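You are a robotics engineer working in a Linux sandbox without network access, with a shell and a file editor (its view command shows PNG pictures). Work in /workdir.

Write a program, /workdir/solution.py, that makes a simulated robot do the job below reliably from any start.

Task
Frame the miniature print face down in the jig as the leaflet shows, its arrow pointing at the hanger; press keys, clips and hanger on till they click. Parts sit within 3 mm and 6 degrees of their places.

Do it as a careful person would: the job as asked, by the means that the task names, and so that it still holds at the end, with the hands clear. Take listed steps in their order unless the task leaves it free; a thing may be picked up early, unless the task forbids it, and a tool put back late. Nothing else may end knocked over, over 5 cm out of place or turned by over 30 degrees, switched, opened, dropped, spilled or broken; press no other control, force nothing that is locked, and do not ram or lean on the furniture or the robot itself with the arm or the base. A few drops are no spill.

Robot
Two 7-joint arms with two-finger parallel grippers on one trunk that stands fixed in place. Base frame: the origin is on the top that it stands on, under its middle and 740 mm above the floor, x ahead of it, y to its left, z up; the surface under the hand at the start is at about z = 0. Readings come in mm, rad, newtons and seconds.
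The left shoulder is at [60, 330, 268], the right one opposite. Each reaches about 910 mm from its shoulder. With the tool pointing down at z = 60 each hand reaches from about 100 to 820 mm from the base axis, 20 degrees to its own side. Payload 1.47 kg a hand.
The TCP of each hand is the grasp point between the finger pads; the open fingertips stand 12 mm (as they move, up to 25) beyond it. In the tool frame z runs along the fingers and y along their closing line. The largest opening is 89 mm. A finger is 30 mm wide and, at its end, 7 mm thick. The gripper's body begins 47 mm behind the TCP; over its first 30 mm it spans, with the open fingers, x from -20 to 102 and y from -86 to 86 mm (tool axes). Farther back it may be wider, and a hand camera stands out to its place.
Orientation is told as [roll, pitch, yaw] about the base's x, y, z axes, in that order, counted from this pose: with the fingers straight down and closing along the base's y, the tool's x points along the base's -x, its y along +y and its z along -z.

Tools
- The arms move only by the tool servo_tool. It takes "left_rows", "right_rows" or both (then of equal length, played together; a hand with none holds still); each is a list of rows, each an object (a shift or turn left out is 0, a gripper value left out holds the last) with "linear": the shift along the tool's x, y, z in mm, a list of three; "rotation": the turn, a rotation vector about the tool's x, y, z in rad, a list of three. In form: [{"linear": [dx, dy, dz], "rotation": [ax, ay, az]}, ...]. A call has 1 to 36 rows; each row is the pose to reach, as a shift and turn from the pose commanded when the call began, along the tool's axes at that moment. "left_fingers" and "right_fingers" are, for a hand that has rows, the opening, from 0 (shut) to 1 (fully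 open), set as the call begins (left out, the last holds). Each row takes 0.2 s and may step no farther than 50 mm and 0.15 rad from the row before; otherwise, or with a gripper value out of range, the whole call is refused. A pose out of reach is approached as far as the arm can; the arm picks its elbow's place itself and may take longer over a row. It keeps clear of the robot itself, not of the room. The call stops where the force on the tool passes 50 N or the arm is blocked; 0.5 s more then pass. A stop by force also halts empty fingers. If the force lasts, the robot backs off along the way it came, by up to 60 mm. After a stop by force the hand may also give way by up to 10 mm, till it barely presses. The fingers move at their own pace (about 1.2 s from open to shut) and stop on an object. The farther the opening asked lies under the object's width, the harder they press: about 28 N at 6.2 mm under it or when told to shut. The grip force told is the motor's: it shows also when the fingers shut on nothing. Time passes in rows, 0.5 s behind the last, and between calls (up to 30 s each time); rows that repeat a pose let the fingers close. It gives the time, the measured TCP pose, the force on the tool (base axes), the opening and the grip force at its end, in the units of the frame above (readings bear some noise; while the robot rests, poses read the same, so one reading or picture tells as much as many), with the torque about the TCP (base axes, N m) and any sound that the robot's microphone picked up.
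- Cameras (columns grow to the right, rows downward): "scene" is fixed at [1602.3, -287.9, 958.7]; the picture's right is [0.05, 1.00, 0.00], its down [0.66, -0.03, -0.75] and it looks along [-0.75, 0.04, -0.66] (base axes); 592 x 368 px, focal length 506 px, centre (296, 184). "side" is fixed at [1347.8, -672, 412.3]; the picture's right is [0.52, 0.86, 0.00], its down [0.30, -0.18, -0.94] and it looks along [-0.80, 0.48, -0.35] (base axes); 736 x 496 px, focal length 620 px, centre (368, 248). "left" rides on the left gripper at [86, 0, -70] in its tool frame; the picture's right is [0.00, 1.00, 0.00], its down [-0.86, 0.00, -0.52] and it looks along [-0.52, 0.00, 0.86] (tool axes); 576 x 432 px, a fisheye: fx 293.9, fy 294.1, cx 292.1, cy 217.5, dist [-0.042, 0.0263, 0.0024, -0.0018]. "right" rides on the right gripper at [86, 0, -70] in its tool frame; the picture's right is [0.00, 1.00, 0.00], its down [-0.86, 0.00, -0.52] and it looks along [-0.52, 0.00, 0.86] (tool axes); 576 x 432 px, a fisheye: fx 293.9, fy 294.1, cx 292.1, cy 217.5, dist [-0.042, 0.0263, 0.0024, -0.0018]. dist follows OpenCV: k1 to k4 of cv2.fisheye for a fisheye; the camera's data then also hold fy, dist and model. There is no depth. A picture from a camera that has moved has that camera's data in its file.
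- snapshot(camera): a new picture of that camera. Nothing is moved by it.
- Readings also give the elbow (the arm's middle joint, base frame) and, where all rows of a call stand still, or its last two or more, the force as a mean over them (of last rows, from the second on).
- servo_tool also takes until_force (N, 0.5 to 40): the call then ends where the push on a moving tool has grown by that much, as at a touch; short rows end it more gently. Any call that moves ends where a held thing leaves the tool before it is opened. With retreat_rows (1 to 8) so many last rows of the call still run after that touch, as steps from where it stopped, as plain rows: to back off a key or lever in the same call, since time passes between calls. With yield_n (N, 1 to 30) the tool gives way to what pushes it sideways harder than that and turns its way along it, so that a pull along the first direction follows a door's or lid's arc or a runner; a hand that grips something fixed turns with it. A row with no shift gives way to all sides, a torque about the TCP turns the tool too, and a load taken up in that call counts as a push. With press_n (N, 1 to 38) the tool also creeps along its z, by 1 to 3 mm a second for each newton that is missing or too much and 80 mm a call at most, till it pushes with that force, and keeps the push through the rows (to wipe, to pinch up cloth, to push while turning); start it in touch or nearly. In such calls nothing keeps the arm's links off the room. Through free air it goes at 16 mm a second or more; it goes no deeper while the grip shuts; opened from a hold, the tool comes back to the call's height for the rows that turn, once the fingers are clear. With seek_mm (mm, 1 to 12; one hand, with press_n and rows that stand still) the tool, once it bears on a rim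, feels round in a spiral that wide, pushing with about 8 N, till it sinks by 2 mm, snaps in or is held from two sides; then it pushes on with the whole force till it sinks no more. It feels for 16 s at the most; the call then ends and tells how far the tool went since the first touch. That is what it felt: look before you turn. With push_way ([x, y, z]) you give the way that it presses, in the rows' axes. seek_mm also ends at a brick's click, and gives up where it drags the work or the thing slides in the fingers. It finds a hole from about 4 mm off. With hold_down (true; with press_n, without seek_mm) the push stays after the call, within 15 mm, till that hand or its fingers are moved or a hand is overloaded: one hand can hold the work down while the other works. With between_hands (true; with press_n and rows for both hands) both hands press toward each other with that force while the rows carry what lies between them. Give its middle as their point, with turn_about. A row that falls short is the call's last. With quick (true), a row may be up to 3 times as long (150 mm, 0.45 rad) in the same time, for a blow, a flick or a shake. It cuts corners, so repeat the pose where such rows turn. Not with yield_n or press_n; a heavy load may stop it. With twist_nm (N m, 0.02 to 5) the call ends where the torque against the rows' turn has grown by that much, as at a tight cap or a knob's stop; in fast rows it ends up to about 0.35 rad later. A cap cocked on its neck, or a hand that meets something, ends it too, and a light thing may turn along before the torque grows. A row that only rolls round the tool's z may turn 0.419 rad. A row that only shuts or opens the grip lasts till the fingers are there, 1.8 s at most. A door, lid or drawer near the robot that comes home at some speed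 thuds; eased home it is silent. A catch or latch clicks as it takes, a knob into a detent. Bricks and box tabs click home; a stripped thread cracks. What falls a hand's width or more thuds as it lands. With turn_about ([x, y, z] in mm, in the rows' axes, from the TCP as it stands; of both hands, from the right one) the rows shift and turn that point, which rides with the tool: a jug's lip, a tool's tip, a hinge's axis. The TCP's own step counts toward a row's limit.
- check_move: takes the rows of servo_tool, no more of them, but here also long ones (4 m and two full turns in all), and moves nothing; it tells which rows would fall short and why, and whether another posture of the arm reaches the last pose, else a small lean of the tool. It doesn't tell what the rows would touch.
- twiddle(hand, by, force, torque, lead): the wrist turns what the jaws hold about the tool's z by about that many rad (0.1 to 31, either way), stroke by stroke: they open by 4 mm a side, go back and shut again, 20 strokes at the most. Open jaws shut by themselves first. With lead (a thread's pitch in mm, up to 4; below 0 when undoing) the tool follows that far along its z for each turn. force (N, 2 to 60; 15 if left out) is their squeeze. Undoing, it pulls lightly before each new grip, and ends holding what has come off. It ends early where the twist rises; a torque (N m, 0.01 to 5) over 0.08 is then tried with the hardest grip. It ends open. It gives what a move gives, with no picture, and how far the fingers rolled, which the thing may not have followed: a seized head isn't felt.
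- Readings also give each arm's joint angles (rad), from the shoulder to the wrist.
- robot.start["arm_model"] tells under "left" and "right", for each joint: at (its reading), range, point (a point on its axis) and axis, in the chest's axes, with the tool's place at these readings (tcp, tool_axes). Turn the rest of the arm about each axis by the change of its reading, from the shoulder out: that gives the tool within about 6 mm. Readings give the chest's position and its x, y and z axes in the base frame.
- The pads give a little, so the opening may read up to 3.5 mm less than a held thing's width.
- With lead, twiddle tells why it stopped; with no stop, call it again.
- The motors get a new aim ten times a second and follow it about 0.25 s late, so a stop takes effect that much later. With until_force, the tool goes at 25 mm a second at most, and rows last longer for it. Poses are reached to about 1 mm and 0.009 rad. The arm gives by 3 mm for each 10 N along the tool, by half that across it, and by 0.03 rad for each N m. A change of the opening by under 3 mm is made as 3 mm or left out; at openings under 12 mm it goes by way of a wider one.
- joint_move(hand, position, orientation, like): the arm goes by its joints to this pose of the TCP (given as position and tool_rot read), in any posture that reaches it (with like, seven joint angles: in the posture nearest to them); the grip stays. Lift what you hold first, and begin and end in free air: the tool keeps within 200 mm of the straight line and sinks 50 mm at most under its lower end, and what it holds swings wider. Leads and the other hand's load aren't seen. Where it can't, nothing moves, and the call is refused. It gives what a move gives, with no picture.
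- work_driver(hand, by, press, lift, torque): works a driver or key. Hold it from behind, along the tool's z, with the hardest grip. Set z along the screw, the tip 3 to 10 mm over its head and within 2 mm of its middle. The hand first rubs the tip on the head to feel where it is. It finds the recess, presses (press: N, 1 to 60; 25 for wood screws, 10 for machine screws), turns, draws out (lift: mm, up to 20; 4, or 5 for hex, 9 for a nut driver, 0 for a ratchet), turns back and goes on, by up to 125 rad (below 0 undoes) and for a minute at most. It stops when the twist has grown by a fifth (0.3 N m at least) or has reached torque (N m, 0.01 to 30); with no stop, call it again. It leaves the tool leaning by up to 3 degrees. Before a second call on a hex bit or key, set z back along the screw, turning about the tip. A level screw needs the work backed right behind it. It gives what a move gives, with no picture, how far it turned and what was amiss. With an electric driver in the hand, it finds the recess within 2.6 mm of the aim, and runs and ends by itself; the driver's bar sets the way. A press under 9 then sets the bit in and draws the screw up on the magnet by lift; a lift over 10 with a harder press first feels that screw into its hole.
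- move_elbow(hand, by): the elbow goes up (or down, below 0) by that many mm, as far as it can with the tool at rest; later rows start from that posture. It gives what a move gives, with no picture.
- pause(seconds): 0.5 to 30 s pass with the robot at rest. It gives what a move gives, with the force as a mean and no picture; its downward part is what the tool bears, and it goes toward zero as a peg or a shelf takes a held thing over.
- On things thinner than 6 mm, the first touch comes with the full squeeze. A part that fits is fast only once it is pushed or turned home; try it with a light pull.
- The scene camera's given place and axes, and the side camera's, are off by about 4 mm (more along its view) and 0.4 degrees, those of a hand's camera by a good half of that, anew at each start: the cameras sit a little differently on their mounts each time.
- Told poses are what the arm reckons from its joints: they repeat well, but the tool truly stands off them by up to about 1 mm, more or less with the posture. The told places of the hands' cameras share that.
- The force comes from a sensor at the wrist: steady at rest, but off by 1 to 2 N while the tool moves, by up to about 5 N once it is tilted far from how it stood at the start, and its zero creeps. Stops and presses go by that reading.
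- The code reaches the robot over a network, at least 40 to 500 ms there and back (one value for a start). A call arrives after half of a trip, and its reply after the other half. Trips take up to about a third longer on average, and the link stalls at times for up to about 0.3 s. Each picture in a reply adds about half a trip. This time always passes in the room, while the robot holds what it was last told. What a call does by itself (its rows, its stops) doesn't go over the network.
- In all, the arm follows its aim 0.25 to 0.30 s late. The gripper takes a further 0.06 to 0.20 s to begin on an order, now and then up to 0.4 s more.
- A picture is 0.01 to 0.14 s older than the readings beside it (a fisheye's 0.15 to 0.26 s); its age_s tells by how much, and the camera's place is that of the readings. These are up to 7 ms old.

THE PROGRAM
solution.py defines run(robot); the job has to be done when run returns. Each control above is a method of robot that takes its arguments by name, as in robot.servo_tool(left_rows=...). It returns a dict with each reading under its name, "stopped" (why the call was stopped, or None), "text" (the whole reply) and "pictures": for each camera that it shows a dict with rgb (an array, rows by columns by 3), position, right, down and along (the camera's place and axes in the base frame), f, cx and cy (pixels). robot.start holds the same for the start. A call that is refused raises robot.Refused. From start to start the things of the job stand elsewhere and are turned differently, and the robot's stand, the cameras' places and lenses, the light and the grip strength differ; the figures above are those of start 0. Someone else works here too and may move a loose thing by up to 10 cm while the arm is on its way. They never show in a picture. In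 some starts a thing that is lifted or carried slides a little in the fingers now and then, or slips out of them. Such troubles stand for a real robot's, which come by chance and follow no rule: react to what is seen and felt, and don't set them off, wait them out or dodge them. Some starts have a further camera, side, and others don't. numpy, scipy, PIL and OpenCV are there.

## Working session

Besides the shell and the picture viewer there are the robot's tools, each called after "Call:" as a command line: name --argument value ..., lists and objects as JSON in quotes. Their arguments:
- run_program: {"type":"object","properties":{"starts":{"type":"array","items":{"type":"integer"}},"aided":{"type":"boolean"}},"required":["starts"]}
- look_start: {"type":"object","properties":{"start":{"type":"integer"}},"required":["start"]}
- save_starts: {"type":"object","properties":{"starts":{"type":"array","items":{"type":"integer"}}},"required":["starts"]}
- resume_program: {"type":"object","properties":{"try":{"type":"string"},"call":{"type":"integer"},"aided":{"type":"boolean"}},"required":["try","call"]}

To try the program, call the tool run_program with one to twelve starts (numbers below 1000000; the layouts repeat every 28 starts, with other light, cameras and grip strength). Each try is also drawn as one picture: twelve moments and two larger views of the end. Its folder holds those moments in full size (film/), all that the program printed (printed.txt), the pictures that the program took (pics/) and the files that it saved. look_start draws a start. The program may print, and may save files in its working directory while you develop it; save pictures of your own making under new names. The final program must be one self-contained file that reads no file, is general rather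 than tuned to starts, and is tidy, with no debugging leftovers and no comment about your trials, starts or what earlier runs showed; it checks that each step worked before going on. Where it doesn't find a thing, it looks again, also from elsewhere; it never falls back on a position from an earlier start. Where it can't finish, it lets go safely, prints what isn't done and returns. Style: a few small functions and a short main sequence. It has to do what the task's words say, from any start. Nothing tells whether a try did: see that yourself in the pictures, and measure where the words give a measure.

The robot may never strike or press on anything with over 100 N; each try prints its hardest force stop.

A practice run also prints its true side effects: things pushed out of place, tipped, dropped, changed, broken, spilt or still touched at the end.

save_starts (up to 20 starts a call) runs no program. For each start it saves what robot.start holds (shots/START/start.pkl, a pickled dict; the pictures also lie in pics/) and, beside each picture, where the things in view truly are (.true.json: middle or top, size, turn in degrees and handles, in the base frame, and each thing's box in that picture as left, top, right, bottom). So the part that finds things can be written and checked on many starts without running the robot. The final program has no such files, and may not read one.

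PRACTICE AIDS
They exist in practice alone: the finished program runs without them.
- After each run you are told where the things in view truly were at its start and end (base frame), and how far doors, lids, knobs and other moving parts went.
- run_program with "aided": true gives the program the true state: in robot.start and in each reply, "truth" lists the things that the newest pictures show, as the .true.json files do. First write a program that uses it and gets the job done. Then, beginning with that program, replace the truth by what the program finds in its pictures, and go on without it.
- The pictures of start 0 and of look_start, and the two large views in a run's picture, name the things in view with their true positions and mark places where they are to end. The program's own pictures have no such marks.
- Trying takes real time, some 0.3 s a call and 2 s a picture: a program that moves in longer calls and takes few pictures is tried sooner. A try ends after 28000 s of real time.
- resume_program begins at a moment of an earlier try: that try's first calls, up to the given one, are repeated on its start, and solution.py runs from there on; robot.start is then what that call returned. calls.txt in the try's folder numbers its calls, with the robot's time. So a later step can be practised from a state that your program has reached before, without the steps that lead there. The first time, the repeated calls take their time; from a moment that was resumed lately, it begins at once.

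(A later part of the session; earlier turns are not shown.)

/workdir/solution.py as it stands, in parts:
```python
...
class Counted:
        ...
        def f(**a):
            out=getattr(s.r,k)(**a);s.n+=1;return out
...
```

Call:
run_program --starts '[1012,1013,1014,1015,1016,1018,1019,1020,1021,1022]' --aided true

```text
start 1012: the program crashed; ended at 367 s after 178 calls; force stops 0; side effects: none; picture: runs/050_start1012/film.png
truly, at the start (base frame, mm): short frame rail middle [719.0, -571.0, 21.0], turned -14.0 degrees; long frame rail middle [737.0, -387.0, 21.0], turned 135.0 degrees; short frame rail middle [239.0, -97.0, 21.0], turned -135.0 degrees; long frame rail middle [320.0, 13.0, 21.0], turned -43.0 degrees; clear pane middle [580.0, -424.0, 18.0], turned 135.0 degrees; window mat middle [647.0, -491.0, 18.0], turned 135.0 degrees; miniature print middle [368.0, -212.0, 18.0], turned 135.0 degrees; backing board middle [342.0, -148.0, 23.0], turned 69.0 degrees; butterfly key middle [815.0, -309.0, 16.0], turned -124.0 degrees; butterfly key middle [803.0, -503.0, 16.0], turned 111.0 degrees; butterfly key middle [582.0, -73.0, 16.0], turned 175.0 degrees; butterfly key middle [602.0, -139.0, 16.0], turned -9.0 degrees; brass clip middle [851.0, -343.0, 15.0], turned -1.0 degrees; brass clip middle [635.0, -310.0, 15.0], turned 137.0 degrees; brass clip middle [491.0, -146.0, 15.0], turned 161.0 degrees; brass clip middle [465.0, -34.0, 15.0], turned 110.0 degrees
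truly, at the end (base frame, mm): short frame rail middle [719.0, -571.0, 21.0], turned -14.0 degrees; long frame rail middle [737.0, -387.0, 21.0], turned 135.0 degrees; short frame rail middle [239.0, -97.0, 21.0], turned -135.0 degrees; long frame rail middle [320.0, 13.0, 21.0], turned -43.0 degrees; clear pane middle [580.0, -424.0, 18.0], turned 135.0 degrees; window mat middle [647.0, -491.0, 18.0], turned 135.0 degrees; miniature print middle [368.0, -212.0, 18.0], turned 135.0 degrees; backing board middle [341.0, -148.0, 23.0], turned 69.0 degrees; butterfly key middle [815.0, -309.0, 16.0], turned -124.0 degrees; butterfly key middle [803.0, -503.0, 16.0], turned 111.0 degrees; butterfly key middle [582.0, -73.0, 16.0], turned 175.0 degrees; butterfly key middle [602.0, -139.0, 16.0], turned -9.0 degrees; brass clip middle [851.0, -343.0, 15.0], turned -1.0 degrees; brass clip middle [635.0, -310.0, 15.0], turned 137.0 degrees; brass clip middle [483.0, -169.0, 15.0], turned 161.0 degrees; brass clip middle [465.0, -34.0, 15.0], turned 110.0 degrees
Traceback (most recent call last):
  File "solution.py", line 2155, in run
    raise RuntimeError('end of experiment')
RuntimeError: end of experiment

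start 1013: the program crashed; ended at 406 s after 185 calls; force stops 0; side effects: none; picture: runs/050_start1013/film.png
truly, at the start (base frame, mm): short frame rail middle [745.0, -571.0, 21.0], turned 161.0 degrees; long frame rail middle [737.0, -387.0, 21.0], turned 135.0 degrees; short frame rail middle [243.0, -104.0, 21.0], turned 32.0 degrees; long frame rail middle [405.0, -55.0, 21.0], turned 135.0 degrees; clear pane middle [580.0, -424.0, 18.0], turned 135.0 degrees; window mat middle [647.0, -491.0, 18.0], turned 135.0 degrees; miniature print middle [368.0, -212.0, 18.0], turned 135.0 degrees; backing board middle [318.0, -166.0, 23.0], turned -11.0 degrees; butterfly key middle [530.0, -106.0, 16.0], turned 143.0 degrees; butterfly key middle [743.0, -331.0, 16.0], turned 53.0 degrees; butterfly key middle [646.0, -122.0, 16.0], turned 162.0 degrees; butterfly key middle [664.0, -203.0, 16.0], turned -159.0 degrees; brass clip middle [679.0, -156.0, 15.0], turned 20.0 degrees; brass clip middle [796.0, -316.0, 15.0], turned 112.0 degrees; brass clip middle [471.0, -30.0, 15.0], turned 12.0 degrees; brass clip middle [437.0, 8.0, 15.0], turned -127.0 degrees
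truly, at the end (base frame, mm): short frame rail middle [745.0, -571.0, 21.0], turned 161.0 degrees; long frame rail middle [737.0, -387.0, 21.0], turned 135.0 degrees; short frame rail middle [243.0, -104.0, 21.0], turned 32.0 degrees; long frame rail middle [405.0, -55.0, 21.0], turned 135.0 degrees; clear pane middle [580.0, -424.0, 18.0], turned 135.0 degrees; window mat middle [647.0, -491.0, 18.0], turned 135.0 degrees; miniature print middle [368.0, -212.0, 18.0], turned 135.0 degrees; backing board middle [318.0, -167.0, 23.0], turned -11.0 degrees; butterfly key middle [530.0, -106.0, 16.0], turned 143.0 degrees; butterfly key middle [743.0, -331.0, 16.0], turned 53.0 degrees; butterfly key middle [646.0, -122.0, 16.0], turned 162.0 degrees; butterfly key middle [664.0, -203.0, 16.0], turned -159.0 degrees; brass clip middle [679.0, -156.0, 15.0], turned 20.0 degrees; brass clip middle [796.0, -316.0, 15.0], turned 112.0 degrees; brass clip middle [471.0, -30.0, 15.0], turned 12.0 degrees; brass clip middle [471.0, 40.0, 15.0], turned -130.0 degrees
Traceback (most recent call last):
  File "solution.py", line 2155, in run
    raise RuntimeError('end of experiment')
RuntimeError: end of experiment

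start 1014: the program crashed; ended at 344 s after 180 calls; force stops 0; side effects: none; picture: runs/050_start1014/film.png
truly, at the start (base frame, mm): short frame rail middle [689.0, -537.0, 21.0], turned -132.0 degrees; long frame rail middle [715.0, -397.0, 21.0], turned 119.0 degrees; short frame rail middle [255.0, -21.0, 21.0], turned 125.0 degrees; long frame rail middle [405.0, -55.0, 21.0], turned 135.0 degrees; clear pane middle [580.0, -424.0, 18.0], turned 135.0 degrees; window mat middle [647.0, -491.0, 18.0], turned 135.0 degrees; miniature print middle [368.0, -212.0, 18.0], turned 135.0 degrees; backing board middle [381.0, -187.0, 25.0], turned 132.0 degrees; butterfly key middle [694.0, -281.0, 16.0], turned -62.0 degrees; butterfly key middle [595.0, -109.0, 16.0], turned 151.0 degrees; butterfly key middle [499.0, -20.0, 16.0], turned -47.0 degrees; butterfly key middle [217.0, -81.0, 16.0], turned 117.0 degrees; brass clip middle [749.0, -568.0, 15.0], turned -108.0 degrees; brass clip middle [879.0, -382.0, 15.0], turned 48.0 degrees; brass clip middle [464.0, 4.0, 15.0], turned 135.0 degrees; brass clip middle [332.0, 47.0, 15.0], turned 129.0 degrees
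truly, at the end (base frame, mm): short frame rail middle [689.0, -537.0, 21.0], turned -132.0 degrees; long frame rail middle [715.0, -397.0, 21.0], turned 119.0 degrees; short frame rail middle [255.0, -21.0, 21.0], turned 125.0 degrees; long frame rail middle [405.0, -55.0, 21.0], turned 135.0 degrees; clear pane middle [580.0, -424.0, 18.0], turned 135.0 degrees; window mat middle [647.0, -491.0, 18.0], turned 135.0 degrees; miniature print middle [368.0, -212.0, 18.0], turned 135.0 degrees; backing board middle [381.0, -187.0, 25.0], turned 132.0 degrees; butterfly key middle [694.0, -281.0, 16.0], turned -62.0 degrees; butterfly key middle [595.0, -109.0, 16.0], turned 151.0 degrees; butterfly key middle [499.0, -20.0, 16.0], turned -47.0 degrees; butterfly key middle [217.0, -81.0, 16.0], turned 117.0 degrees; brass clip middle [749.0, -568.0, 15.0], turned -108.0 degrees; brass clip middle [879.0, -382.0, 15.0], turned 48.0 degrees; brass clip middle [464.0, 4.0, 15.0], turned 135.0 degrees; brass clip middle [313.0, 32.0, 15.0], turned 129.0 degrees
Traceback (most recent call last):
  File "solution.py", line 2155, in run
    raise RuntimeError('end of experiment')
RuntimeError: end of experiment

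start 1015: the program crashed; ended at 337 s after 181 calls; force stops 0; side effects: none; picture: runs/050_start1015/film.png
truly, at the start (base frame, mm): short frame rail middle [663.0, -592.0, 21.0], turned -135.0 degrees; long frame rail middle [702.0, -422.0, 21.0], turned 135.0 degrees; short frame rail middle [153.0, -115.0, 21.0], turned 107.0 degrees; long frame rail middle [369.0, -90.0, 21.0], turned 135.0 degrees; clear pane middle [545.0, -459.0, 18.0], turned 135.0 degrees; window mat middle [612.0, -527.0, 18.0], turned 135.0 degrees; miniature print middle [334.0, -248.0, 18.0], turned 137.0 degrees; backing board middle [292.0, -195.0, 21.0], turned 146.0 degrees; butterfly key middle [639.0, -430.0, 16.0], turned -5.0 degrees; butterfly key middle [606.0, -338.0, 16.0], turned -101.0 degrees; butterfly key middle [528.0, -87.0, 16.0], turned 150.0 degrees; butterfly key middle [561.0, -120.0, 16.0], turned -101.0 degrees; brass clip middle [807.0, -441.0, 15.0], turned 39.0 degrees; brass clip middle [874.0, -421.0, 15.0], turned -110.0 degrees; brass clip middle [485.0, -70.0, 15.0], turned 165.0 degrees; brass clip middle [294.0, 10.0, 15.0], turned 71.0 degrees
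truly, at the end (base frame, mm): short frame rail middle [663.0, -592.0, 21.0], turned -135.0 degrees; long frame rail middle [702.0, -422.0, 21.0], turned 135.0 degrees; short frame rail middle [153.0, -115.0, 21.0], turned 107.0 degrees; long frame rail middle [369.0, -90.0, 21.0], turned 135.0 degrees; clear pane middle [545.0, -459.0, 18.0], turned 135.0 degrees; window mat middle [612.0, -527.0, 18.0], turned 135.0 degrees; miniature print middle [334.0, -248.0, 18.0], turned 137.0 degrees; backing board middle [292.0, -195.0, 21.0], turned 146.0 degrees; butterfly key middle [639.0, -430.0, 16.0], turned -5.0 degrees; butterfly key middle [606.0, -338.0, 16.0], turned -101.0 degrees; butterfly key middle [528.0, -87.0, 16.0], turned 150.0 degrees; butterfly key middle [561.0, -120.0, 16.0], turned -101.0 degrees; brass clip middle [807.0, -441.0, 15.0], turned 39.0 degrees; brass clip middle [874.0, -421.0, 15.0], turned -110.0 degrees; brass clip middle [485.0, -70.0, 15.0], turned 165.0 degrees; brass clip middle [272.0, 19.0, 15.0], turned 78.0 degrees
Traceback (most recent call last):
  File "solution.py", line 2155, in run
    raise RuntimeError('end of experiment')
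RuntimeError: end of experiment

start 1016: the program crashed; ended at 368 s after 180 calls; force stops 0; side effects: none; picture: runs/050_start1016/film.png
truly, at the start (base frame, mm): short frame rail middle [749.0, -546.0, 21.0], turned 110.0 degrees; long frame rail middle [857.0, -447.0, 21.0], turned -159.0 degrees; short frame rail middle [229.0, -62.0, 21.0], turned 94.0 degrees; long frame rail middle [405.0, -55.0, 21.0], turned 135.0 degrees; clear pane middle [580.0, -424.0, 18.0], turned 135.0 degrees; window mat middle [647.0, -491.0, 18.0], turned 135.0 degrees; miniature print middle [368.0, -212.0, 18.0], turned 135.0 degrees; backing board middle [389.0, 111.0, 21.0], turned 131.0 degrees; butterfly key middle [648.0, -189.0, 16.0], turned -22.0 degrees; butterfly key middle [691.0, -167.0, 16.0], turned -7.0 degrees; butterfly key middle [594.0, -133.0, 16.0], turned 118.0 degrees; butterfly key middle [474.0, -39.0, 16.0], turned 68.0 degrees; brass clip middle [686.0, -297.0, 15.0], turned 133.0 degrees; brass clip middle [809.0, -366.0, 15.0], turned 154.0 degrees; brass clip middle [384.0, -103.0, 15.0], turned -160.0 degrees; brass clip middle [290.0, 7.0, 15.0], turned 61.0 degrees
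truly, at the end (base frame, mm): short frame rail middle [749.0, -546.0, 21.0], turned 110.0 degrees; long frame rail middle [857.0, -447.0, 21.0], turned -159.0 degrees; short frame rail middle [229.0, -62.0, 21.0], turned 94.0 degrees; long frame rail middle [405.0, -55.0, 21.0], turned 135.0 degrees; clear pane middle [580.0, -424.0, 18.0], turned 135.0 degrees; window mat middle [647.0, -491.0, 18.0], turned 135.0 degrees; miniature print middle [368.0, -212.0, 18.0], turned 135.0 degrees; backing board middle [388.0, 111.0, 21.0], turned 131.0 degrees; butterfly key middle [648.0, -189.0, 16.0], turned -22.0 degrees; butterfly key middle [691.0, -167.0, 16.0], turned -7.0 degrees; butterfly key middle [594.0, -133.0, 16.0], turned 118.0 degrees; butterfly key middle [474.0, -39.0, 16.0], turned 68.0 degrees; brass clip middle [686.0, -297.0, 15.0], turned 133.0 degrees; brass clip middle [809.0, -366.0, 15.0], turned 154.0 degrees; brass clip middle [384.0, -103.0, 15.0], turned -160.0 degrees; brass clip middle [271.0, 18.0, 15.0], turned 64.0 degrees
Traceback (most recent call last):
  File "solution.py", line 2155, in run
    raise RuntimeError('end of experiment')
RuntimeError: end of experiment

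start 1018: the program crashed; ended at 180 s after 88 calls; force stops 0; side effects: none; picture: runs/050_start1018/film.png
truly, at the start (base frame, mm): short frame rail middle [663.0, -592.0, 21.0], turned -135.0 degrees; long frame rail middle [719.0, -463.0, 21.0], turned 129.0 degrees; short frame rail middle [203.0, -133.0, 21.0], turned -135.0 degrees; long frame rail middle [534.0, -124.0, 21.0], turned -43.0 degrees; clear pane middle [545.0, -459.0, 18.0], turned 135.0 degrees; window mat middle [612.0, -527.0, 18.0], turned 135.0 degrees; miniature print middle [332.0, -247.0, 18.0], turned 135.0 degrees; backing board middle [361.0, -56.0, 15.0], turned 127.0 degrees; butterfly key middle [438.0, -196.0, 16.0], turned -42.0 degrees; butterfly key middle [662.0, -213.0, 16.0], turned -149.0 degrees; butterfly key middle [678.0, -258.0, 16.0], turned 26.0 degrees; butterfly key middle [290.0, 11.0, 16.0], turned -21.0 degrees; brass clip middle [877.0, -428.0, 15.0], turned -53.0 degrees; brass clip middle [700.0, -315.0, 15.0], turned 134.0 degrees; brass clip middle [369.0, -155.0, 15.0], turned -158.0 degrees; brass clip middle [435.0, -131.0, 15.0], turned -179.0 degrees
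truly, at the end (base frame, mm): short frame rail middle [663.0, -592.0, 21.0], turned -135.0 degrees; long frame rail middle [719.0, -463.0, 21.0], turned 129.0 degrees; short frame rail middle [203.0, -133.0, 21.0], turned -135.0 degrees; long frame rail middle [534.0, -124.0, 21.0], turned -43.0 degrees; clear pane middle [545.0, -459.0, 18.0], turned 135.0 degrees; window mat middle [612.0, -527.0, 18.0], turned 135.0 degrees; miniature print middle [332.0, -247.0, 18.0], turned 135.0 degrees; backing board middle [361.0, -56.0, 15.0], turned 127.0 degrees; butterfly key middle [438.0, -196.0, 16.0], turned -42.0 degrees; butterfly key middle [662.0, -213.0, 16.0], turned -149.0 degrees; butterfly key middle [678.0, -258.0, 16.0], turned 26.0 degrees; butterfly key middle [290.0, 11.0, 16.0], turned -21.0 degrees; brass clip middle [877.0, -428.0, 15.0], turned -53.0 degrees; brass clip middle [700.0, -315.0, 15.0], turned 134.0 degrees; brass clip middle [369.0, -155.0, 15.0], turned -158.0 degrees; brass clip middle [615.0, -353.0, 14.0], turned -163.0 degrees
Traceback (most recent call last):
  File "solution.py", line 2155, in run
    raise RuntimeError('end of experiment')
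RuntimeError: end of experiment

start 1019: the program crashed; ended at 365 s after 177 calls; force stops 0; side effects: none; picture: runs/050_start1019/film.png
truly, at the start (base frame, mm): short frame rail middle [751.0, -561.0, 21.0], turned 131.0 degrees; long frame rail middle [737.0, -387.0, 21.0], turned 135.0 degrees; short frame rail middle [239.0, -97.0, 21.0], turned -135.0 degrees; long frame rail middle [371.0, -28.0, 21.0], turned -39.0 degrees; clear pane middle [580.0, -424.0, 18.0], turned 135.0 degrees; window mat middle [647.0, -491.0, 18.0], turned 135.0 degrees; miniature print middle [368.0, -212.0, 20.0], turned 135.0 degrees; backing board middle [340.0, -185.0, 23.0], turned 31.0 degrees; butterfly key middle [667.0, -213.0, 16.0], turned -139.0 degrees; butterfly key middle [658.0, -298.0, 16.0], turned -11.0 degrees; butterfly key middle [613.0, -114.0, 16.0], turned 6.0 degrees; butterfly key middle [288.0, -23.0, 16.0], turned 103.0 degrees; brass clip middle [618.0, -338.0, 15.0], turned 89.0 degrees; brass clip middle [715.0, -246.0, 15.0], turned 5.0 degrees; brass clip middle [515.0, -38.0, 15.0], turned -102.0 degrees; brass clip middle [483.0, 7.0, 15.0], turned 16.0 degrees
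truly, at the end (base frame, mm): short frame rail middle [751.0, -561.0, 21.0], turned 131.0 degrees; long frame rail middle [737.0, -387.0, 21.0], turned 135.0 degrees; short frame rail middle [239.0, -97.0, 21.0], turned -135.0 degrees; long frame rail middle [371.0, -28.0, 21.0], turned -39.0 degrees; clear pane middle [580.0, -424.0, 18.0], turned 135.0 degrees; window mat middle [647.0, -491.0, 18.0], turned 135.0 degrees; miniature print middle [368.0, -212.0, 20.0], turned 135.0 degrees; backing board middle [340.0, -184.0, 22.0], turned 31.0 degrees; butterfly key middle [667.0, -213.0, 16.0], turned -139.0 degrees; butterfly key middle [658.0, -298.0, 16.0], turned -11.0 degrees; butterfly key middle [613.0, -114.0, 16.0], turned 6.0 degrees; butterfly key middle [288.0, -23.0, 16.0], turned 103.0 degrees; brass clip middle [618.0, -338.0, 15.0], turned 89.0 degrees; brass clip middle [715.0, -246.0, 15.0], turned 5.0 degrees; brass clip middle [515.0, -38.0, 15.0], turned -102.0 degrees; brass clip middle [478.0, 25.0, 15.0], turned 16.0 degrees
Traceback (most recent call last):
  File "solution.py", line 2155, in run
    raise RuntimeError('end of experiment')
RuntimeError: end of experiment

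start 1020: the program crashed; ended at 358 s after 177 calls; force stops 0; side effects: none; picture: runs/050_start1020/film.png
truly, at the start (base frame, mm): short frame rail middle [739.0, -507.0, 21.0], turned -77.0 degrees; long frame rail middle [702.0, -352.0, 21.0], turned 135.0 degrees; short frame rail middle [216.0, -49.0, 21.0], turned -1.0 degrees; long frame rail middle [369.0, -19.0, 21.0], turned 135.0 degrees; clear pane middle [545.0, -389.0, 18.0], turned 135.0 degrees; window mat middle [612.0, -456.0, 18.0], turned 135.0 degrees; miniature print middle [332.0, -177.0, 18.0], turned 135.0 degrees; backing board middle [315.0, -105.0, 20.0], turned -56.0 degrees; butterfly key middle [712.0, -239.0, 16.0], turned 8.0 degrees; butterfly key middle [861.0, -343.0, 16.0], turned -144.0 degrees; butterfly key middle [434.0, 10.0, 16.0], turned -130.0 degrees; butterfly key middle [590.0, -113.0, 16.0], turned -174.0 degrees; brass clip middle [755.0, -312.0, 15.0], turned 25.0 degrees; brass clip middle [616.0, -336.0, 15.0], turned -169.0 degrees; brass clip middle [650.0, -170.0, 15.0], turned 151.0 degrees; brass clip middle [417.0, 56.0, 15.0], turned -179.0 degrees
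truly, at the end (base frame, mm): short frame rail middle [739.0, -507.0, 21.0], turned -77.0 degrees; long frame rail middle [702.0, -352.0, 21.0], turned 135.0 degrees; short frame rail middle [216.0, -49.0, 21.0], turned -1.0 degrees; long frame rail middle [369.0, -19.0, 21.0], turned 135.0 degrees; clear pane middle [545.0, -389.0, 18.0], turned 135.0 degrees; window mat middle [612.0, -456.0, 18.0], turned 135.0 degrees; miniature print middle [332.0, -177.0, 18.0], turned 135.0 degrees; backing board middle [315.0, -105.0, 20.0], turned -56.0 degrees; butterfly key middle [712.0, -239.0, 16.0], turned 8.0 degrees; butterfly key middle [861.0, -343.0, 16.0], turned -144.0 degrees; butterfly key middle [434.0, 10.0, 16.0], turned -130.0 degrees; butterfly key middle [590.0, -113.0, 16.0], turned -174.0 degrees; brass clip middle [755.0, -312.0, 15.0], turned 25.0 degrees; brass clip middle [616.0, -336.0, 15.0], turned -169.0 degrees; brass clip middle [650.0, -170.0, 15.0], turned 151.0 degrees; brass clip middle [373.0, 68.0, 14.0], turned 2.0 degrees
Traceback (most recent call last):
  File "solution.py", line 2155, in run
    raise RuntimeError('end of experiment')
RuntimeError: end of experiment

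start 1021: the program crashed; ended at 432 s after 194 calls; force stops 0; side effects: none; picture: runs/050_start1021/film.png
truly, at the start (base frame, mm): short frame rail middle [728.0, -562.0, 21.0], turned -15.0 degrees; long frame rail middle [846.0, -448.0, 21.0], turned -140.0 degrees; short frame rail middle [252.0, -49.0, 21.0], turned 85.0 degrees; long frame rail middle [405.0, -55.0, 21.0], turned 135.0 degrees; clear pane middle [580.0, -424.0, 18.0], turned 135.0 degrees; window mat middle [647.0, -491.0, 18.0], turned 135.0 degrees; miniature print middle [368.0, -213.0, 22.0], turned 135.0 degrees; backing board middle [392.0, -224.0, 23.0], turned 130.0 degrees; butterfly key middle [818.0, -324.0, 16.0], turned 97.0 degrees; butterfly key middle [752.0, -326.0, 16.0], turned 74.0 degrees; butterfly key middle [389.0, 120.0, 16.0], turned 80.0 degrees; butterfly key middle [577.0, -109.0, 16.0], turned 88.0 degrees; brass clip middle [634.0, -312.0, 15.0], turned 41.0 degrees; brass clip middle [808.0, -371.0, 15.0], turned 29.0 degrees; brass clip middle [313.0, -133.0, 15.0], turned -134.0 degrees; brass clip middle [523.0, -1.0, 15.0], turned -77.0 degrees
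truly, at the end (base frame, mm): short frame rail middle [728.0, -562.0, 21.0], turned -15.0 degrees; long frame rail middle [846.0, -448.0, 21.0], turned -140.0 degrees; short frame rail middle [252.0, -49.0, 21.0], turned 85.0 degrees; long frame rail middle [405.0, -55.0, 21.0], turned 135.0 degrees; clear pane middle [580.0, -424.0, 18.0], turned 135.0 degrees; window mat middle [647.0, -491.0, 18.0], turned 135.0 degrees; miniature print middle [369.0, -213.0, 22.0], turned 135.0 degrees; backing board middle [393.0, -225.0, 23.0], turned 130.0 degrees; butterfly key middle [818.0, -324.0, 16.0], turned 97.0 degrees; butterfly key middle [752.0, -326.0, 16.0], turned 74.0 degrees; butterfly key middle [389.0, 120.0, 16.0], turned 80.0 degrees; butterfly key middle [577.0, -109.0, 16.0], turned 88.0 degrees; brass clip middle [634.0, -312.0, 15.0], turned 41.0 degrees; brass clip middle [808.0, -371.0, 15.0], turned 29.0 degrees; brass clip middle [462.0, -23.0, 14.0], turned -29.0 degrees; brass clip middle [523.0, -1.0, 15.0], turned -77.0 degrees
Traceback (most recent call last):
  File "solution.py", line 2155, in run
    raise RuntimeError('end of experiment')
RuntimeError: end of experiment

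start 1022: the program crashed; ended at 343 s after 182 calls; force stops 0; side effects: none; picture: runs/050_start1022/film.png
truly, at the start (base frame, mm): short frame rail middle [698.0, -557.0, 21.0], turned -135.0 degrees; long frame rail middle [737.0, -387.0, 21.0], turned 135.0 degrees; short frame rail middle [239.0, -97.0, 21.0], turned -135.0 degrees; long frame rail middle [405.0, -55.0, 21.0], turned 135.0 degrees; clear pane middle [580.0, -424.0, 18.0], turned 135.0 degrees; window mat middle [647.0, -491.0, 18.0], turned 135.0 degrees; miniature print middle [368.0, -212.0, 18.0], turned 135.0 degrees; backing board middle [344.0, -214.0, 25.0], turned -132.0 degrees; butterfly key middle [877.0, -394.0, 16.0], turned 124.0 degrees; butterfly key middle [770.0, -499.0, 16.0], turned -160.0 degrees; butterfly key middle [526.0, -126.0, 16.0], turned -131.0 degrees; butterfly key middle [480.0, -150.0, 16.0], turned -39.0 degrees; brass clip middle [707.0, -270.0, 15.0], turned -89.0 degrees; brass clip middle [746.0, -305.0, 15.0], turned -108.0 degrees; brass clip middle [513.0, -70.0, 15.0], turned 82.0 degrees; brass clip middle [577.0, -88.0, 15.0], turned -131.0 degrees
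truly, at the end (base frame, mm): short frame rail middle [698.0, -557.0, 21.0], turned -135.0 degrees; long frame rail middle [737.0, -387.0, 21.0], turned 135.0 degrees; short frame rail middle [239.0, -97.0, 21.0], turned -135.0 degrees; long frame rail middle [405.0, -55.0, 21.0], turned 135.0 degrees; clear pane middle [580.0, -424.0, 18.0], turned 135.0 degrees; window mat middle [647.0, -491.0, 18.0], turned 135.0 degrees; miniature print middle [368.0, -212.0, 18.0], turned 135.0 degrees; backing board middle [344.0, -214.0, 25.0], turned -132.0 degrees; butterfly key middle [877.0, -394.0, 16.0], turned 124.0 degrees; butterfly key middle [770.0, -499.0, 16.0], turned -160.0 degrees; butterfly key middle [526.0, -126.0, 16.0], turned -131.0 degrees; butterfly key middle [480.0, -150.0, 16.0], turned -39.0 degrees; brass clip middle [736.0, -269.0, 15.0], turned -91.0 degrees; brass clip middle [746.0, -305.0, 15.0], turned -108.0 degrees; brass clip middle [513.0, -70.0, 15.0], turned 82.0 degrees; brass clip middle [577.0, -88.0, 15.0], turned -131.0 degrees
Traceback (most recent call last):
  File "solution.py", line 2155, in run
    raise RuntimeError('end of experiment')
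RuntimeError: end of experiment
```

```bash
cd /workdir/runs; for d in 050_start*; do echo "== $d"; grep -E "KNOCK|FOUND|RIGHTING|TROUBLE|CRASH|pick|grip |tipped|put down" $d/log.txt | cut -c1-110 | head -24; done
```

```text
== 050_start1012
KNOCK [True]
  pick clip support 0.90 [ 0.34  0.61 -0.01  0.02] cost 0.0 tilt 0.0 width 31 twist 0.026
  grip 24.1 0.1 [-0.26 -0.38  0.59] twist 0.033
TROUBLE the clip is not in the fingers 66
FOUND 0 0.84 tilt 0.00 [1.09 2.86] 82
  pick clip support 0.90 [ 0.1  -0.53 -0.05  0.02] cost 0.0 tilt 0.0 width 31 twist 0.063
  grip 23.5 0.1 [-0.46 -0.14  0.25] twist -0.01
TROUBLE the clip is not in the fingers 90
FOUND 0 0.80 tilt 0.00 [1.73 4.11] 106
  pick clip support 0.86 [ 0.16 -0.15 -0.01  0.01] cost 0.0 tilt 0.0 width 31 twist 0.059
  grip 24.1 0.1 [ 0.04 -0.36  0.1 ] twist -0.003
TROUBLE the clip is not in the fingers 114
FOUND 0 0.83 tilt 0.00 [1.67 4.23] 130
  pick clip support 0.85 [0.05 0.14 0.02 0.01] cost 0.0 tilt 0.0 width 31 twist 0.07
  grip 24.1 0.0 [-0.27 -0.3   0.32] twist -0.014
TROUBLE the clip is not in the fingers 138
FOUND 0 0.79 tilt 0.00 [1.3  4.22] 154
  pick clip support 0.84 [ 0.23 -0.12 -0.05  0.02] cost 0.0 tilt 0.0 width 31 twist 0.084
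  grip 24.1 0.0 [-0.09 -0.01  0.1 ] twist -0.003
TROUBLE the clip is not in the fingers 162
FOUND 0 0.76 tilt 0.00 [1.44 4.34] 178
== 050_start1013
KNOCK [True]
  pick clip support 0.93 [-0.31  0.2   0.01 -0.03] cost 0.0 tilt 0.0 width 31 twist 0.0
  grip 24.4 0.1 [0.01 0.22 0.85] twist 0.002
TROUBLE the clip is not in the fingers 66
FOUND 0 0.87 tilt 0.00 [-3.02  2.85] 82
  pick clip support 0.92 [-0.02  0.3   0.03 -0.02] cost 0.0 tilt 0.0 width 31 twist -0.012
  grip 24.4 0.0 [0.03 0.07 0.55] twist -0.01
TROUBLE the clip is not in the fingers 91
FOUND 0 0.86 tilt 0.00 [-4.15  3.33] 107
  pick clip support 0.93 [-0.23  0.23  0.04 -0.02] cost 6.0 tilt 0.0 width 31 twist 0.023
  grip 23.7 0.1 [0.23 0.22 0.54] twist 0.023
TROUBLE the clip is not in the fingers 115
FOUND 0 0.86 tilt 0.00 [-3.8   3.09] 131
  pick clip support 0.84 [-0.37 -0.13 -0.01 -0.01] cost 0.0 tilt 0.0 width 12 twist 0.03
  grip 12.5 22.1 [-0.08  0.13 -0.33] twist 0.035
  put down [169. 270.] 0.13425161426972565
FOUND 0 0.82 tilt 0.00 [-7.24  5.83] 160
  pick clip support 0.93 [-0.21  0.14  0.04 -0.01] cost 0.0 tilt 0.0 width 31 twist 0.054
  grip 23.9 0.1 [-0.04  0.3   0.78] twist 0.016
TROUBLE the clip is not in the fingers 169
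FOUND 0 0.85 tilt 0.00 [-2.91  2.52] 185
== 050_start1014
KNOCK [True]
  pick clip support 0.84 [-0.22  0.01 -0.01 -0.02] cost 0.0 tilt 0.0 width 31 twist 0.037
  grip 24.7 0.1 [-0.22  0.16  0.99] twist 0.033
TROUBLE the clip is not in the fingers 66
FOUND 0 0.86 tilt 0.00 [3.32 2.48] 82
  pick clip support 0.84 [-0.2  -0.17 -0.03 -0.01] cost 0.0 tilt 0.0 width 31 twist 0.007
  grip 24.3 0.2 [ 0.5  -0.03  1.  ] twist 0.009
TROUBLE the clip is not in the fingers 91
FOUND 0 0.85 tilt 0.00 [3.34 2.6 ] 107
  pick clip support 0.89 [-0.19 -0.29 -0.04 -0.01] cost 0.0 tilt 0.0 width 31 twist 0.012
  grip 25.1 0.1 [0.13 0.63 1.05] twist 0.014
TROUBLE the clip is not in the fingers 116
FOUND 0 0.83 tilt 0.00 [3.77 2.92] 132
  pick clip support 0.89 [-0.21 -0.21 -0.03 -0.01] cost 0.0 tilt 0.0 width 31 twist 0.005
  grip 23.6 0.4 [ 0.49 -0.18  0.85] twist 0.005
TROUBLE the clip is not in the fingers 140
FOUND 0 0.81 tilt 0.00 [3.24 2.01] 156
  pick clip support 0.82 [-0.24  0.12  0.   -0.  ] cost 0.0 tilt 0.0 width 31 twist 0.01
  grip 23.9 0.2 [ 0.2  -0.02  0.73] twist 0.012
TROUBLE the clip is not in the fingers 164
FOUND 0 0.86 tilt 0.00 [2.29 2.04] 180
== 050_start1015
KNOCK [True]
  pick clip support 0.86 [-1.03 -0.15 -0.    0.  ] cost 0.0 tilt 0.0 width 31 twist 0.049
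  grip 25.2 0.1 [0.59 0.5  1.09] twist 0.052
TROUBLE the clip is not in the fingers 66
FOUND 0 0.85 tilt 0.00 [ 4.42 -1.05] 82
  pick clip support 0.80 [-0.09 -0.25  0.01  0.02] cost 0.0 tilt 0.0 width 31 twist -0.29
  grip 24.4 0.0 [ 0.08 -0.3   0.41] twist -0.255
TROUBLE the clip is not in the fingers 91
FOUND 0 0.83 tilt 0.00 [ 3.41 -0.98] 107
  pick clip support 0.91 [ 0.18 -0.07  0.04 -0.01] cost 0.0 tilt 0.0 width 31 twist -0.019
  grip 25.2 0.0 [ 0.47 -0.22  0.67] twist -0.014
TROUBLE the clip is not in the fingers 116
FOUND 0 0.84 tilt 0.00 [ 4.75 -0.56] 132
  pick clip support 0.91 [ 0.17 -0.09  0.04 -0.01] cost 0.0 tilt 0.0 width 31 twist 0.117
  grip 24.8 0.0 [-0.3   0.61  0.46] twist 0.113
TROUBLE the clip is not in the fingers 141
FOUND 0 0.78 tilt 0.00 [4.11 0.35] 157
  pick clip support 0.83 [-0.03  0.07  0.05  0.  ] cost 0.0 tilt 0.0 width 31 twist 0.112
  grip 24.0 0.0 [-0.18 -0.15  0.34] twist 0.108
TROUBLE the clip is not in the fingers 165
FOUND 0 0.82 tilt 0.00 [ 4.8  -0.74] 181
== 050_start1016
KNOCK [False]
  pick clip support 0.87 [0.15 0.27 0.02 0.02] cost 0.0 tilt 0.0 width 31 twist 0.182
  grip 22.4 0.0 [0.73 0.43 0.97] twist 0.175
TROUBLE the clip is not in the fingers 66
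FOUND 0 0.83 tilt 0.00 [ 4.35 -1.75] 82
  pick clip support 0.90 [-0.09 -0.25 -0.03  0.01] cost 0.0 tilt 0.0 width 31 twist -0.325
  grip 23.9 0.0 [-0.07  0.13  0.43] twist -0.286
TROUBLE the clip is not in the fingers 90
FOUND 0 0.83 tilt 0.00 [ 4.15 -2.69] 106
  pick clip support 0.87 [-0.07 -0.17  0.04  0.01] cost 0.0 tilt 0.0 width 31 twist 0.065
  grip 25.3 0.1 [-0.04 -0.3   0.61] twist 0.068
TROUBLE the clip is not in the fingers 115
FOUND 0 0.83 tilt 0.00 [ 3.95 -1.14] 131
  pick clip support 0.79 [-0.07 -0.05 -0.03  0.  ] cost 0.0 tilt 0.0 width 31 twist 0.054
  grip 24.3 0.0 [0.11 0.12 0.22] twist 0.056
TROUBLE the clip is not in the fingers 140
FOUND 0 0.83 tilt 0.00 [ 4.13 -1.18] 156
  pick clip support 0.76 [ 0.06 -0.02  0.    0.  ] cost 0.0 tilt 0.0 width 31 twist 0.059
  grip 23.9 0.1 [-0.02  0.65  0.23] twist 0.061
TROUBLE the clip is not in the fingers 164
FOUND 0 0.81 tilt 0.00 [ 4.34 -2.3 ] 180
== 050_start1018
KNOCK [True]
  pick clip support 0.75 [ 0.42 -0.2  -0.01  0.03] cost 0.0 tilt 0.0 width 31 twist 0.024
  grip 30.4 26.5 [0.07 0.06 0.1 ] twist 0.026
TROUBLE the right arm was stopped on its way 70
FOUND 0 0.00 tilt 0.00 [-7.  0.] 87
== 050_start1019
KNOCK [False]
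  pick clip support 0.90 [-0.47 -0.15  0.02  0.  ] cost 0.0 tilt 0.0 width 31 twist 0.063
  grip 24.0 0.1 [0.19 0.33 0.17] twist 0.068
TROUBLE the clip is not in the fingers 65
FOUND 0 0.80 tilt 0.00 [ 1.37 -4.76] 81
  pick clip support 0.86 [-0.41 -0.29  0.04 -0.01] cost 0.0 tilt 0.0 width 31 twist 0.052
  grip 24.0 0.1 [-0.27  0.44  0.1 ] twist 0.054
TROUBLE the clip is not in the fingers 89
FOUND 0 0.81 tilt 0.00 [ 0.92 -4.92] 105
  pick clip support 0.88 [ 0.01  0.06  0.01 -0.01] cost 0.0 tilt 0.0 width 31 twist 0.045
  grip 23.6 0.1 [-0.03  0.04 -0.23] twist 0.049
TROUBLE the clip is not in the fingers 113
FOUND 0 0.83 tilt 0.00 [ 1.51 -4.96] 129
  pick clip support 0.87 [ 0.14 -0.03  0.04 -0.01] cost 0.0 tilt 0.0 width 31 twist 0.063
  grip 24.0 0.0 [-0.29 -0.23 -0.  ] twist 0.066
TROUBLE the clip is not in the fingers 137
FOUND 0 0.80 tilt 0.00 [ 1.49 -5.15] 153
  pick clip support 0.89 [-0.02  0.09 -0.03 -0.  ] cost 0.0 tilt 0.0 width 31 twist 0.058
  grip 23.6 0.0 [ 0.23  0.23 -0.01] twist 0.061
TROUBLE the clip is not in the fingers 161
FOUND 0 0.83 tilt 0.00 [ 1.56 -4.81] 177
== 050_start1020
KNOCK [True]
  pick clip support 0.86 [ 0.02 -0.01  0.06 -0.02] cost 0.0 tilt 0.0 width 31 twist 0.058
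  grip 24.7 0.2 [ 0.03 -0.34  0.73] twist 0.059
TROUBLE the clip is not in the fingers 66
FOUND 0 0.81 tilt 0.00 [0.26 3.77] 82
  pick clip support 0.89 [-0.39  0.13  0.04  0.01] cost 0.0 tilt 0.0 width 31 twist 0.07
  grip 30.5 21.2 [ 0.27  0.02 -0.42] twist 0.038
FOUND 2 0.73 tilt 0.05 [0.09 2.28] 112
  pick fallen clip support 0.88 [-0.31  0.2  -0.05  0.  ] cost 0.0 tilt 0.0 width 30 twist 0.003
  grip 30.7 27.7 [0.02 0.04 0.21] twist 0.003
FOUND 3 0.75 tilt 0.08 [2.42 2.64] 143
RIGHTING 143
  pick fallen clip support 0.92 [ 0.52 -0.34 -0.14 -0.01] cost 19.9 tilt 0.5 width 12 twist 0.035
  grip 12.5 17.7 [ 0.43 -0.04 -0.48] twist 0.044
  tipped [342.3  97.8  33.7] [ 1.38  0.84 -0.01  1.66 -0.95  1.45  2.56] 17.377917504528412
FOUND 1 0.26 tilt 0.75 [ -5.26 -10.34] 173
== 050_start1021
KNOCK [False]
  pick clip support 0.90 [ 0.32 -0.21  0.01  0.  ] cost 0.0 tilt 0.0 width 31 twist 0.501
  grip 25.2 0.0 [0.06 0.72 1.08] twist 0.557
TROUBLE the clip is not in the fingers 66
FOUND 0 0.78 tilt 0.00 [-2.78  3.41] 82
  pick clip support 0.91 [-0.13 -0.17  0.04  0.01] cost 0.0 tilt 0.0 width 31 twist 0.522
  grip 24.8 0.1 [0.11 0.26 0.87] twist 0.576
TROUBLE the clip is not in the fingers 91
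FOUND 0 0.82 tilt 0.00 [-2.35  3.41] 107
  pick clip support 0.93 [0.05 0.08 0.04 0.01] cost 0.0 tilt 0.0 width 31 twist 0.522
  grip 30.4 16.5 [-0.08 -0.25 -0.45] twist 0.574
FOUND 2 0.84 tilt 0.00 [0.91 2.35] 136
  pick fallen clip support 0.88 [-0.2   0.03 -0.13 -0.02] cost 0.0 tilt 0.0 width 30 twist 0.012
  grip 30.8 21.4 [-0.19  0.1   0.43] twist 0.009
FOUND 3 0.76 tilt 0.10 [1.39 2.48] 165
RIGHTING 165
  pick fallen clip support 0.90 [-0.11 -0.32 -0.08 -0.01] cost 19.9 tilt 0.5 width 12 twist 0.01
  grip 12.4 22.5 [-0.26  0.05 -0.04] twist 0.016
  tipped [454.8  21.7  34.1] [ 1.05  1.23 -0.03  0.92 -0.65  1.91  2.51] 17.648010874915386
FOUND 1 0.17 tilt 0.51 [ -1.08 -15.43] 194
== 050_start1022
KNOCK [False]
  pick clip support 0.76 [ 0.43 -0.35 -0.03  0.01] cost 0.0 tilt 0.0 width 31 twist 0.021
  grip 24.8 0.1 [ 0.05 -0.36  0.92] twist 0.024
TROUBLE the clip is not in the fingers 66
FOUND 0 0.82 tilt 0.00 [-4.2   0.21] 82
  pick clip support 0.72 [ 0.07 -0.12 -0.06  0.01] cost 0.0 tilt 0.0 width 31 twist 0.028
  grip 23.6 0.1 [-0.04  0.03  0.71] twist 0.031
TROUBLE the clip is not in the fingers 91
FOUND 0 0.82 tilt 0.00 [-2.37  0.05] 107
  pick clip support 0.77 [ 0.05  0.04 -0.02  0.01] cost 0.0 tilt 0.0 width 31 twist 0.042
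  grip 24.8 0.0 [0.08 0.38 0.92] twist 0.045
TROUBLE the clip is not in the fingers 116
FOUND 0 0.84 tilt 0.00 [-3.84 -0.03] 132
  pick clip support 0.73 [-0.08 -0.1   0.01  0.  ] cost 0.0 tilt 0.0 width 31 twist 0.033
  grip 24.8 0.1 [0.17 0.03 1.02] twist 0.035
TROUBLE the clip is not in the fingers 141
FOUND 0 0.81 tilt 0.00 [-4.03  0.29] 157
  pick clip support 0.75 [ 0.08 -0.43 -0.01  0.01] cost 0.0 tilt 0.0 width 31 twist 0.049
  grip 23.6 0.1 [-0.02  0.07  0.71] twist 0.014
TROUBLE the clip is not in the fingers 166
FOUND 0 0.85 tilt 0.00 [-1.33  0.41] 182
```

```bash
cd /workdir/dev; cp bak_049/clean_049.py /workdir/solution.py; cat > /tmp/t6.py <<'E'
import cv2,glob,numpy as np
rows=[]
for r in (1020,1021):
    fs=[f for f in sorted(glob.glob('/workdir/runs/050_start%d/pics/*.png'%r),key=lambda f:int(f.split('/')[-1].split('_')[0])) if '/000_' not in f][-4:]
    rows.append(np.hstack([cv2.resize(cv2.imread(f)[110:330,180:400],None,fx=1.7,fy=1.7,interpolation=cv2.INTER_CUBIC) for f in fs]))
cv2.imwrite('/tmp/a.png',np.vstack(rows))
E
python3 /tmp/t6.py; grep -h -A3 "tipped" /workdir/runs/050_start102[01]/log.txt | cut -c1-120; tail -n 3 /workdir/runs/050_start1018/log.txt | cut -c1-150; grep -h '!!' /workdir/runs/050_start1018/log.txt | cut -c1-300; grep -h examine /workdir/runs/050_start102[01]/log.txt | cut -c1-130
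```

```text
  tipped [342.3  97.8  33.7] [ 1.38  0.84 -0.01  1.66 -0.95  1.45  2.56] 17.377917504528412
   #32
   #33
   #34
--
  tipped [454.8  21.7  34.1] [ 1.05  1.23 -0.03  0.92 -0.65  1.91  2.51] 17.648010874915386
   #36
   #37
   #38
   #20
  examine 3 [ 437.38 -131.12    9.  ] [9.] clip 0.00/0.00 [ 428.43 -131.12    9.  ] tilt 0.00
FOUND 0 0.00 tilt 0.00 [-7.  0.] 87
   !! ['stopped (right hand): the held thing left the tool; the commanded pose is now the measured one']
  examine 3 [419.31  56.19   9.  ] [9.] clip 0.81/0.81 [417.61  59.97   8.87] tilt 0.00
  examine 3 [373.79  82.26   9.  ] [9.] fallen clip 0.73/0.79 [371.93  84.54   9.68] tilt 0.05
  examine 3 [270.18  42.66   9.  ] [9.] fallen clip 0.75/0.81 [270.64  45.3    9.46] tilt 0.08
  examine 3 [362.01  84.62   9.  ] [9.] fallen clip 0.26/0.35 [354.79  74.28   9.87] tilt 0.75
  examine 3 [ 314.35 -132.06    9.  ] [9.] clip 0.78/0.78 [ 309.61 -128.65    9.28] tilt 0.00
  examine 3 [ 317.61 -135.09    9.  ] [9.] clip 0.82/0.82 [ 313.31 -131.68    9.1 ] tilt 0.00
  examine 3 [442.41  -4.76   9.  ] [9.] fallen clip 0.84/0.84 [441.36  -2.41   9.77] tilt 0.00
  examine 3 [441.86  45.2    9.  ] [9.] fallen clip 0.76/0.82 [441.3   47.67   9.27] tilt 0.10
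  examine 3 [461.25  -0.09   9.  ] [9.] fallen clip 0.17/0.28 [458.21 -15.52   1.78] tilt 0.51
```

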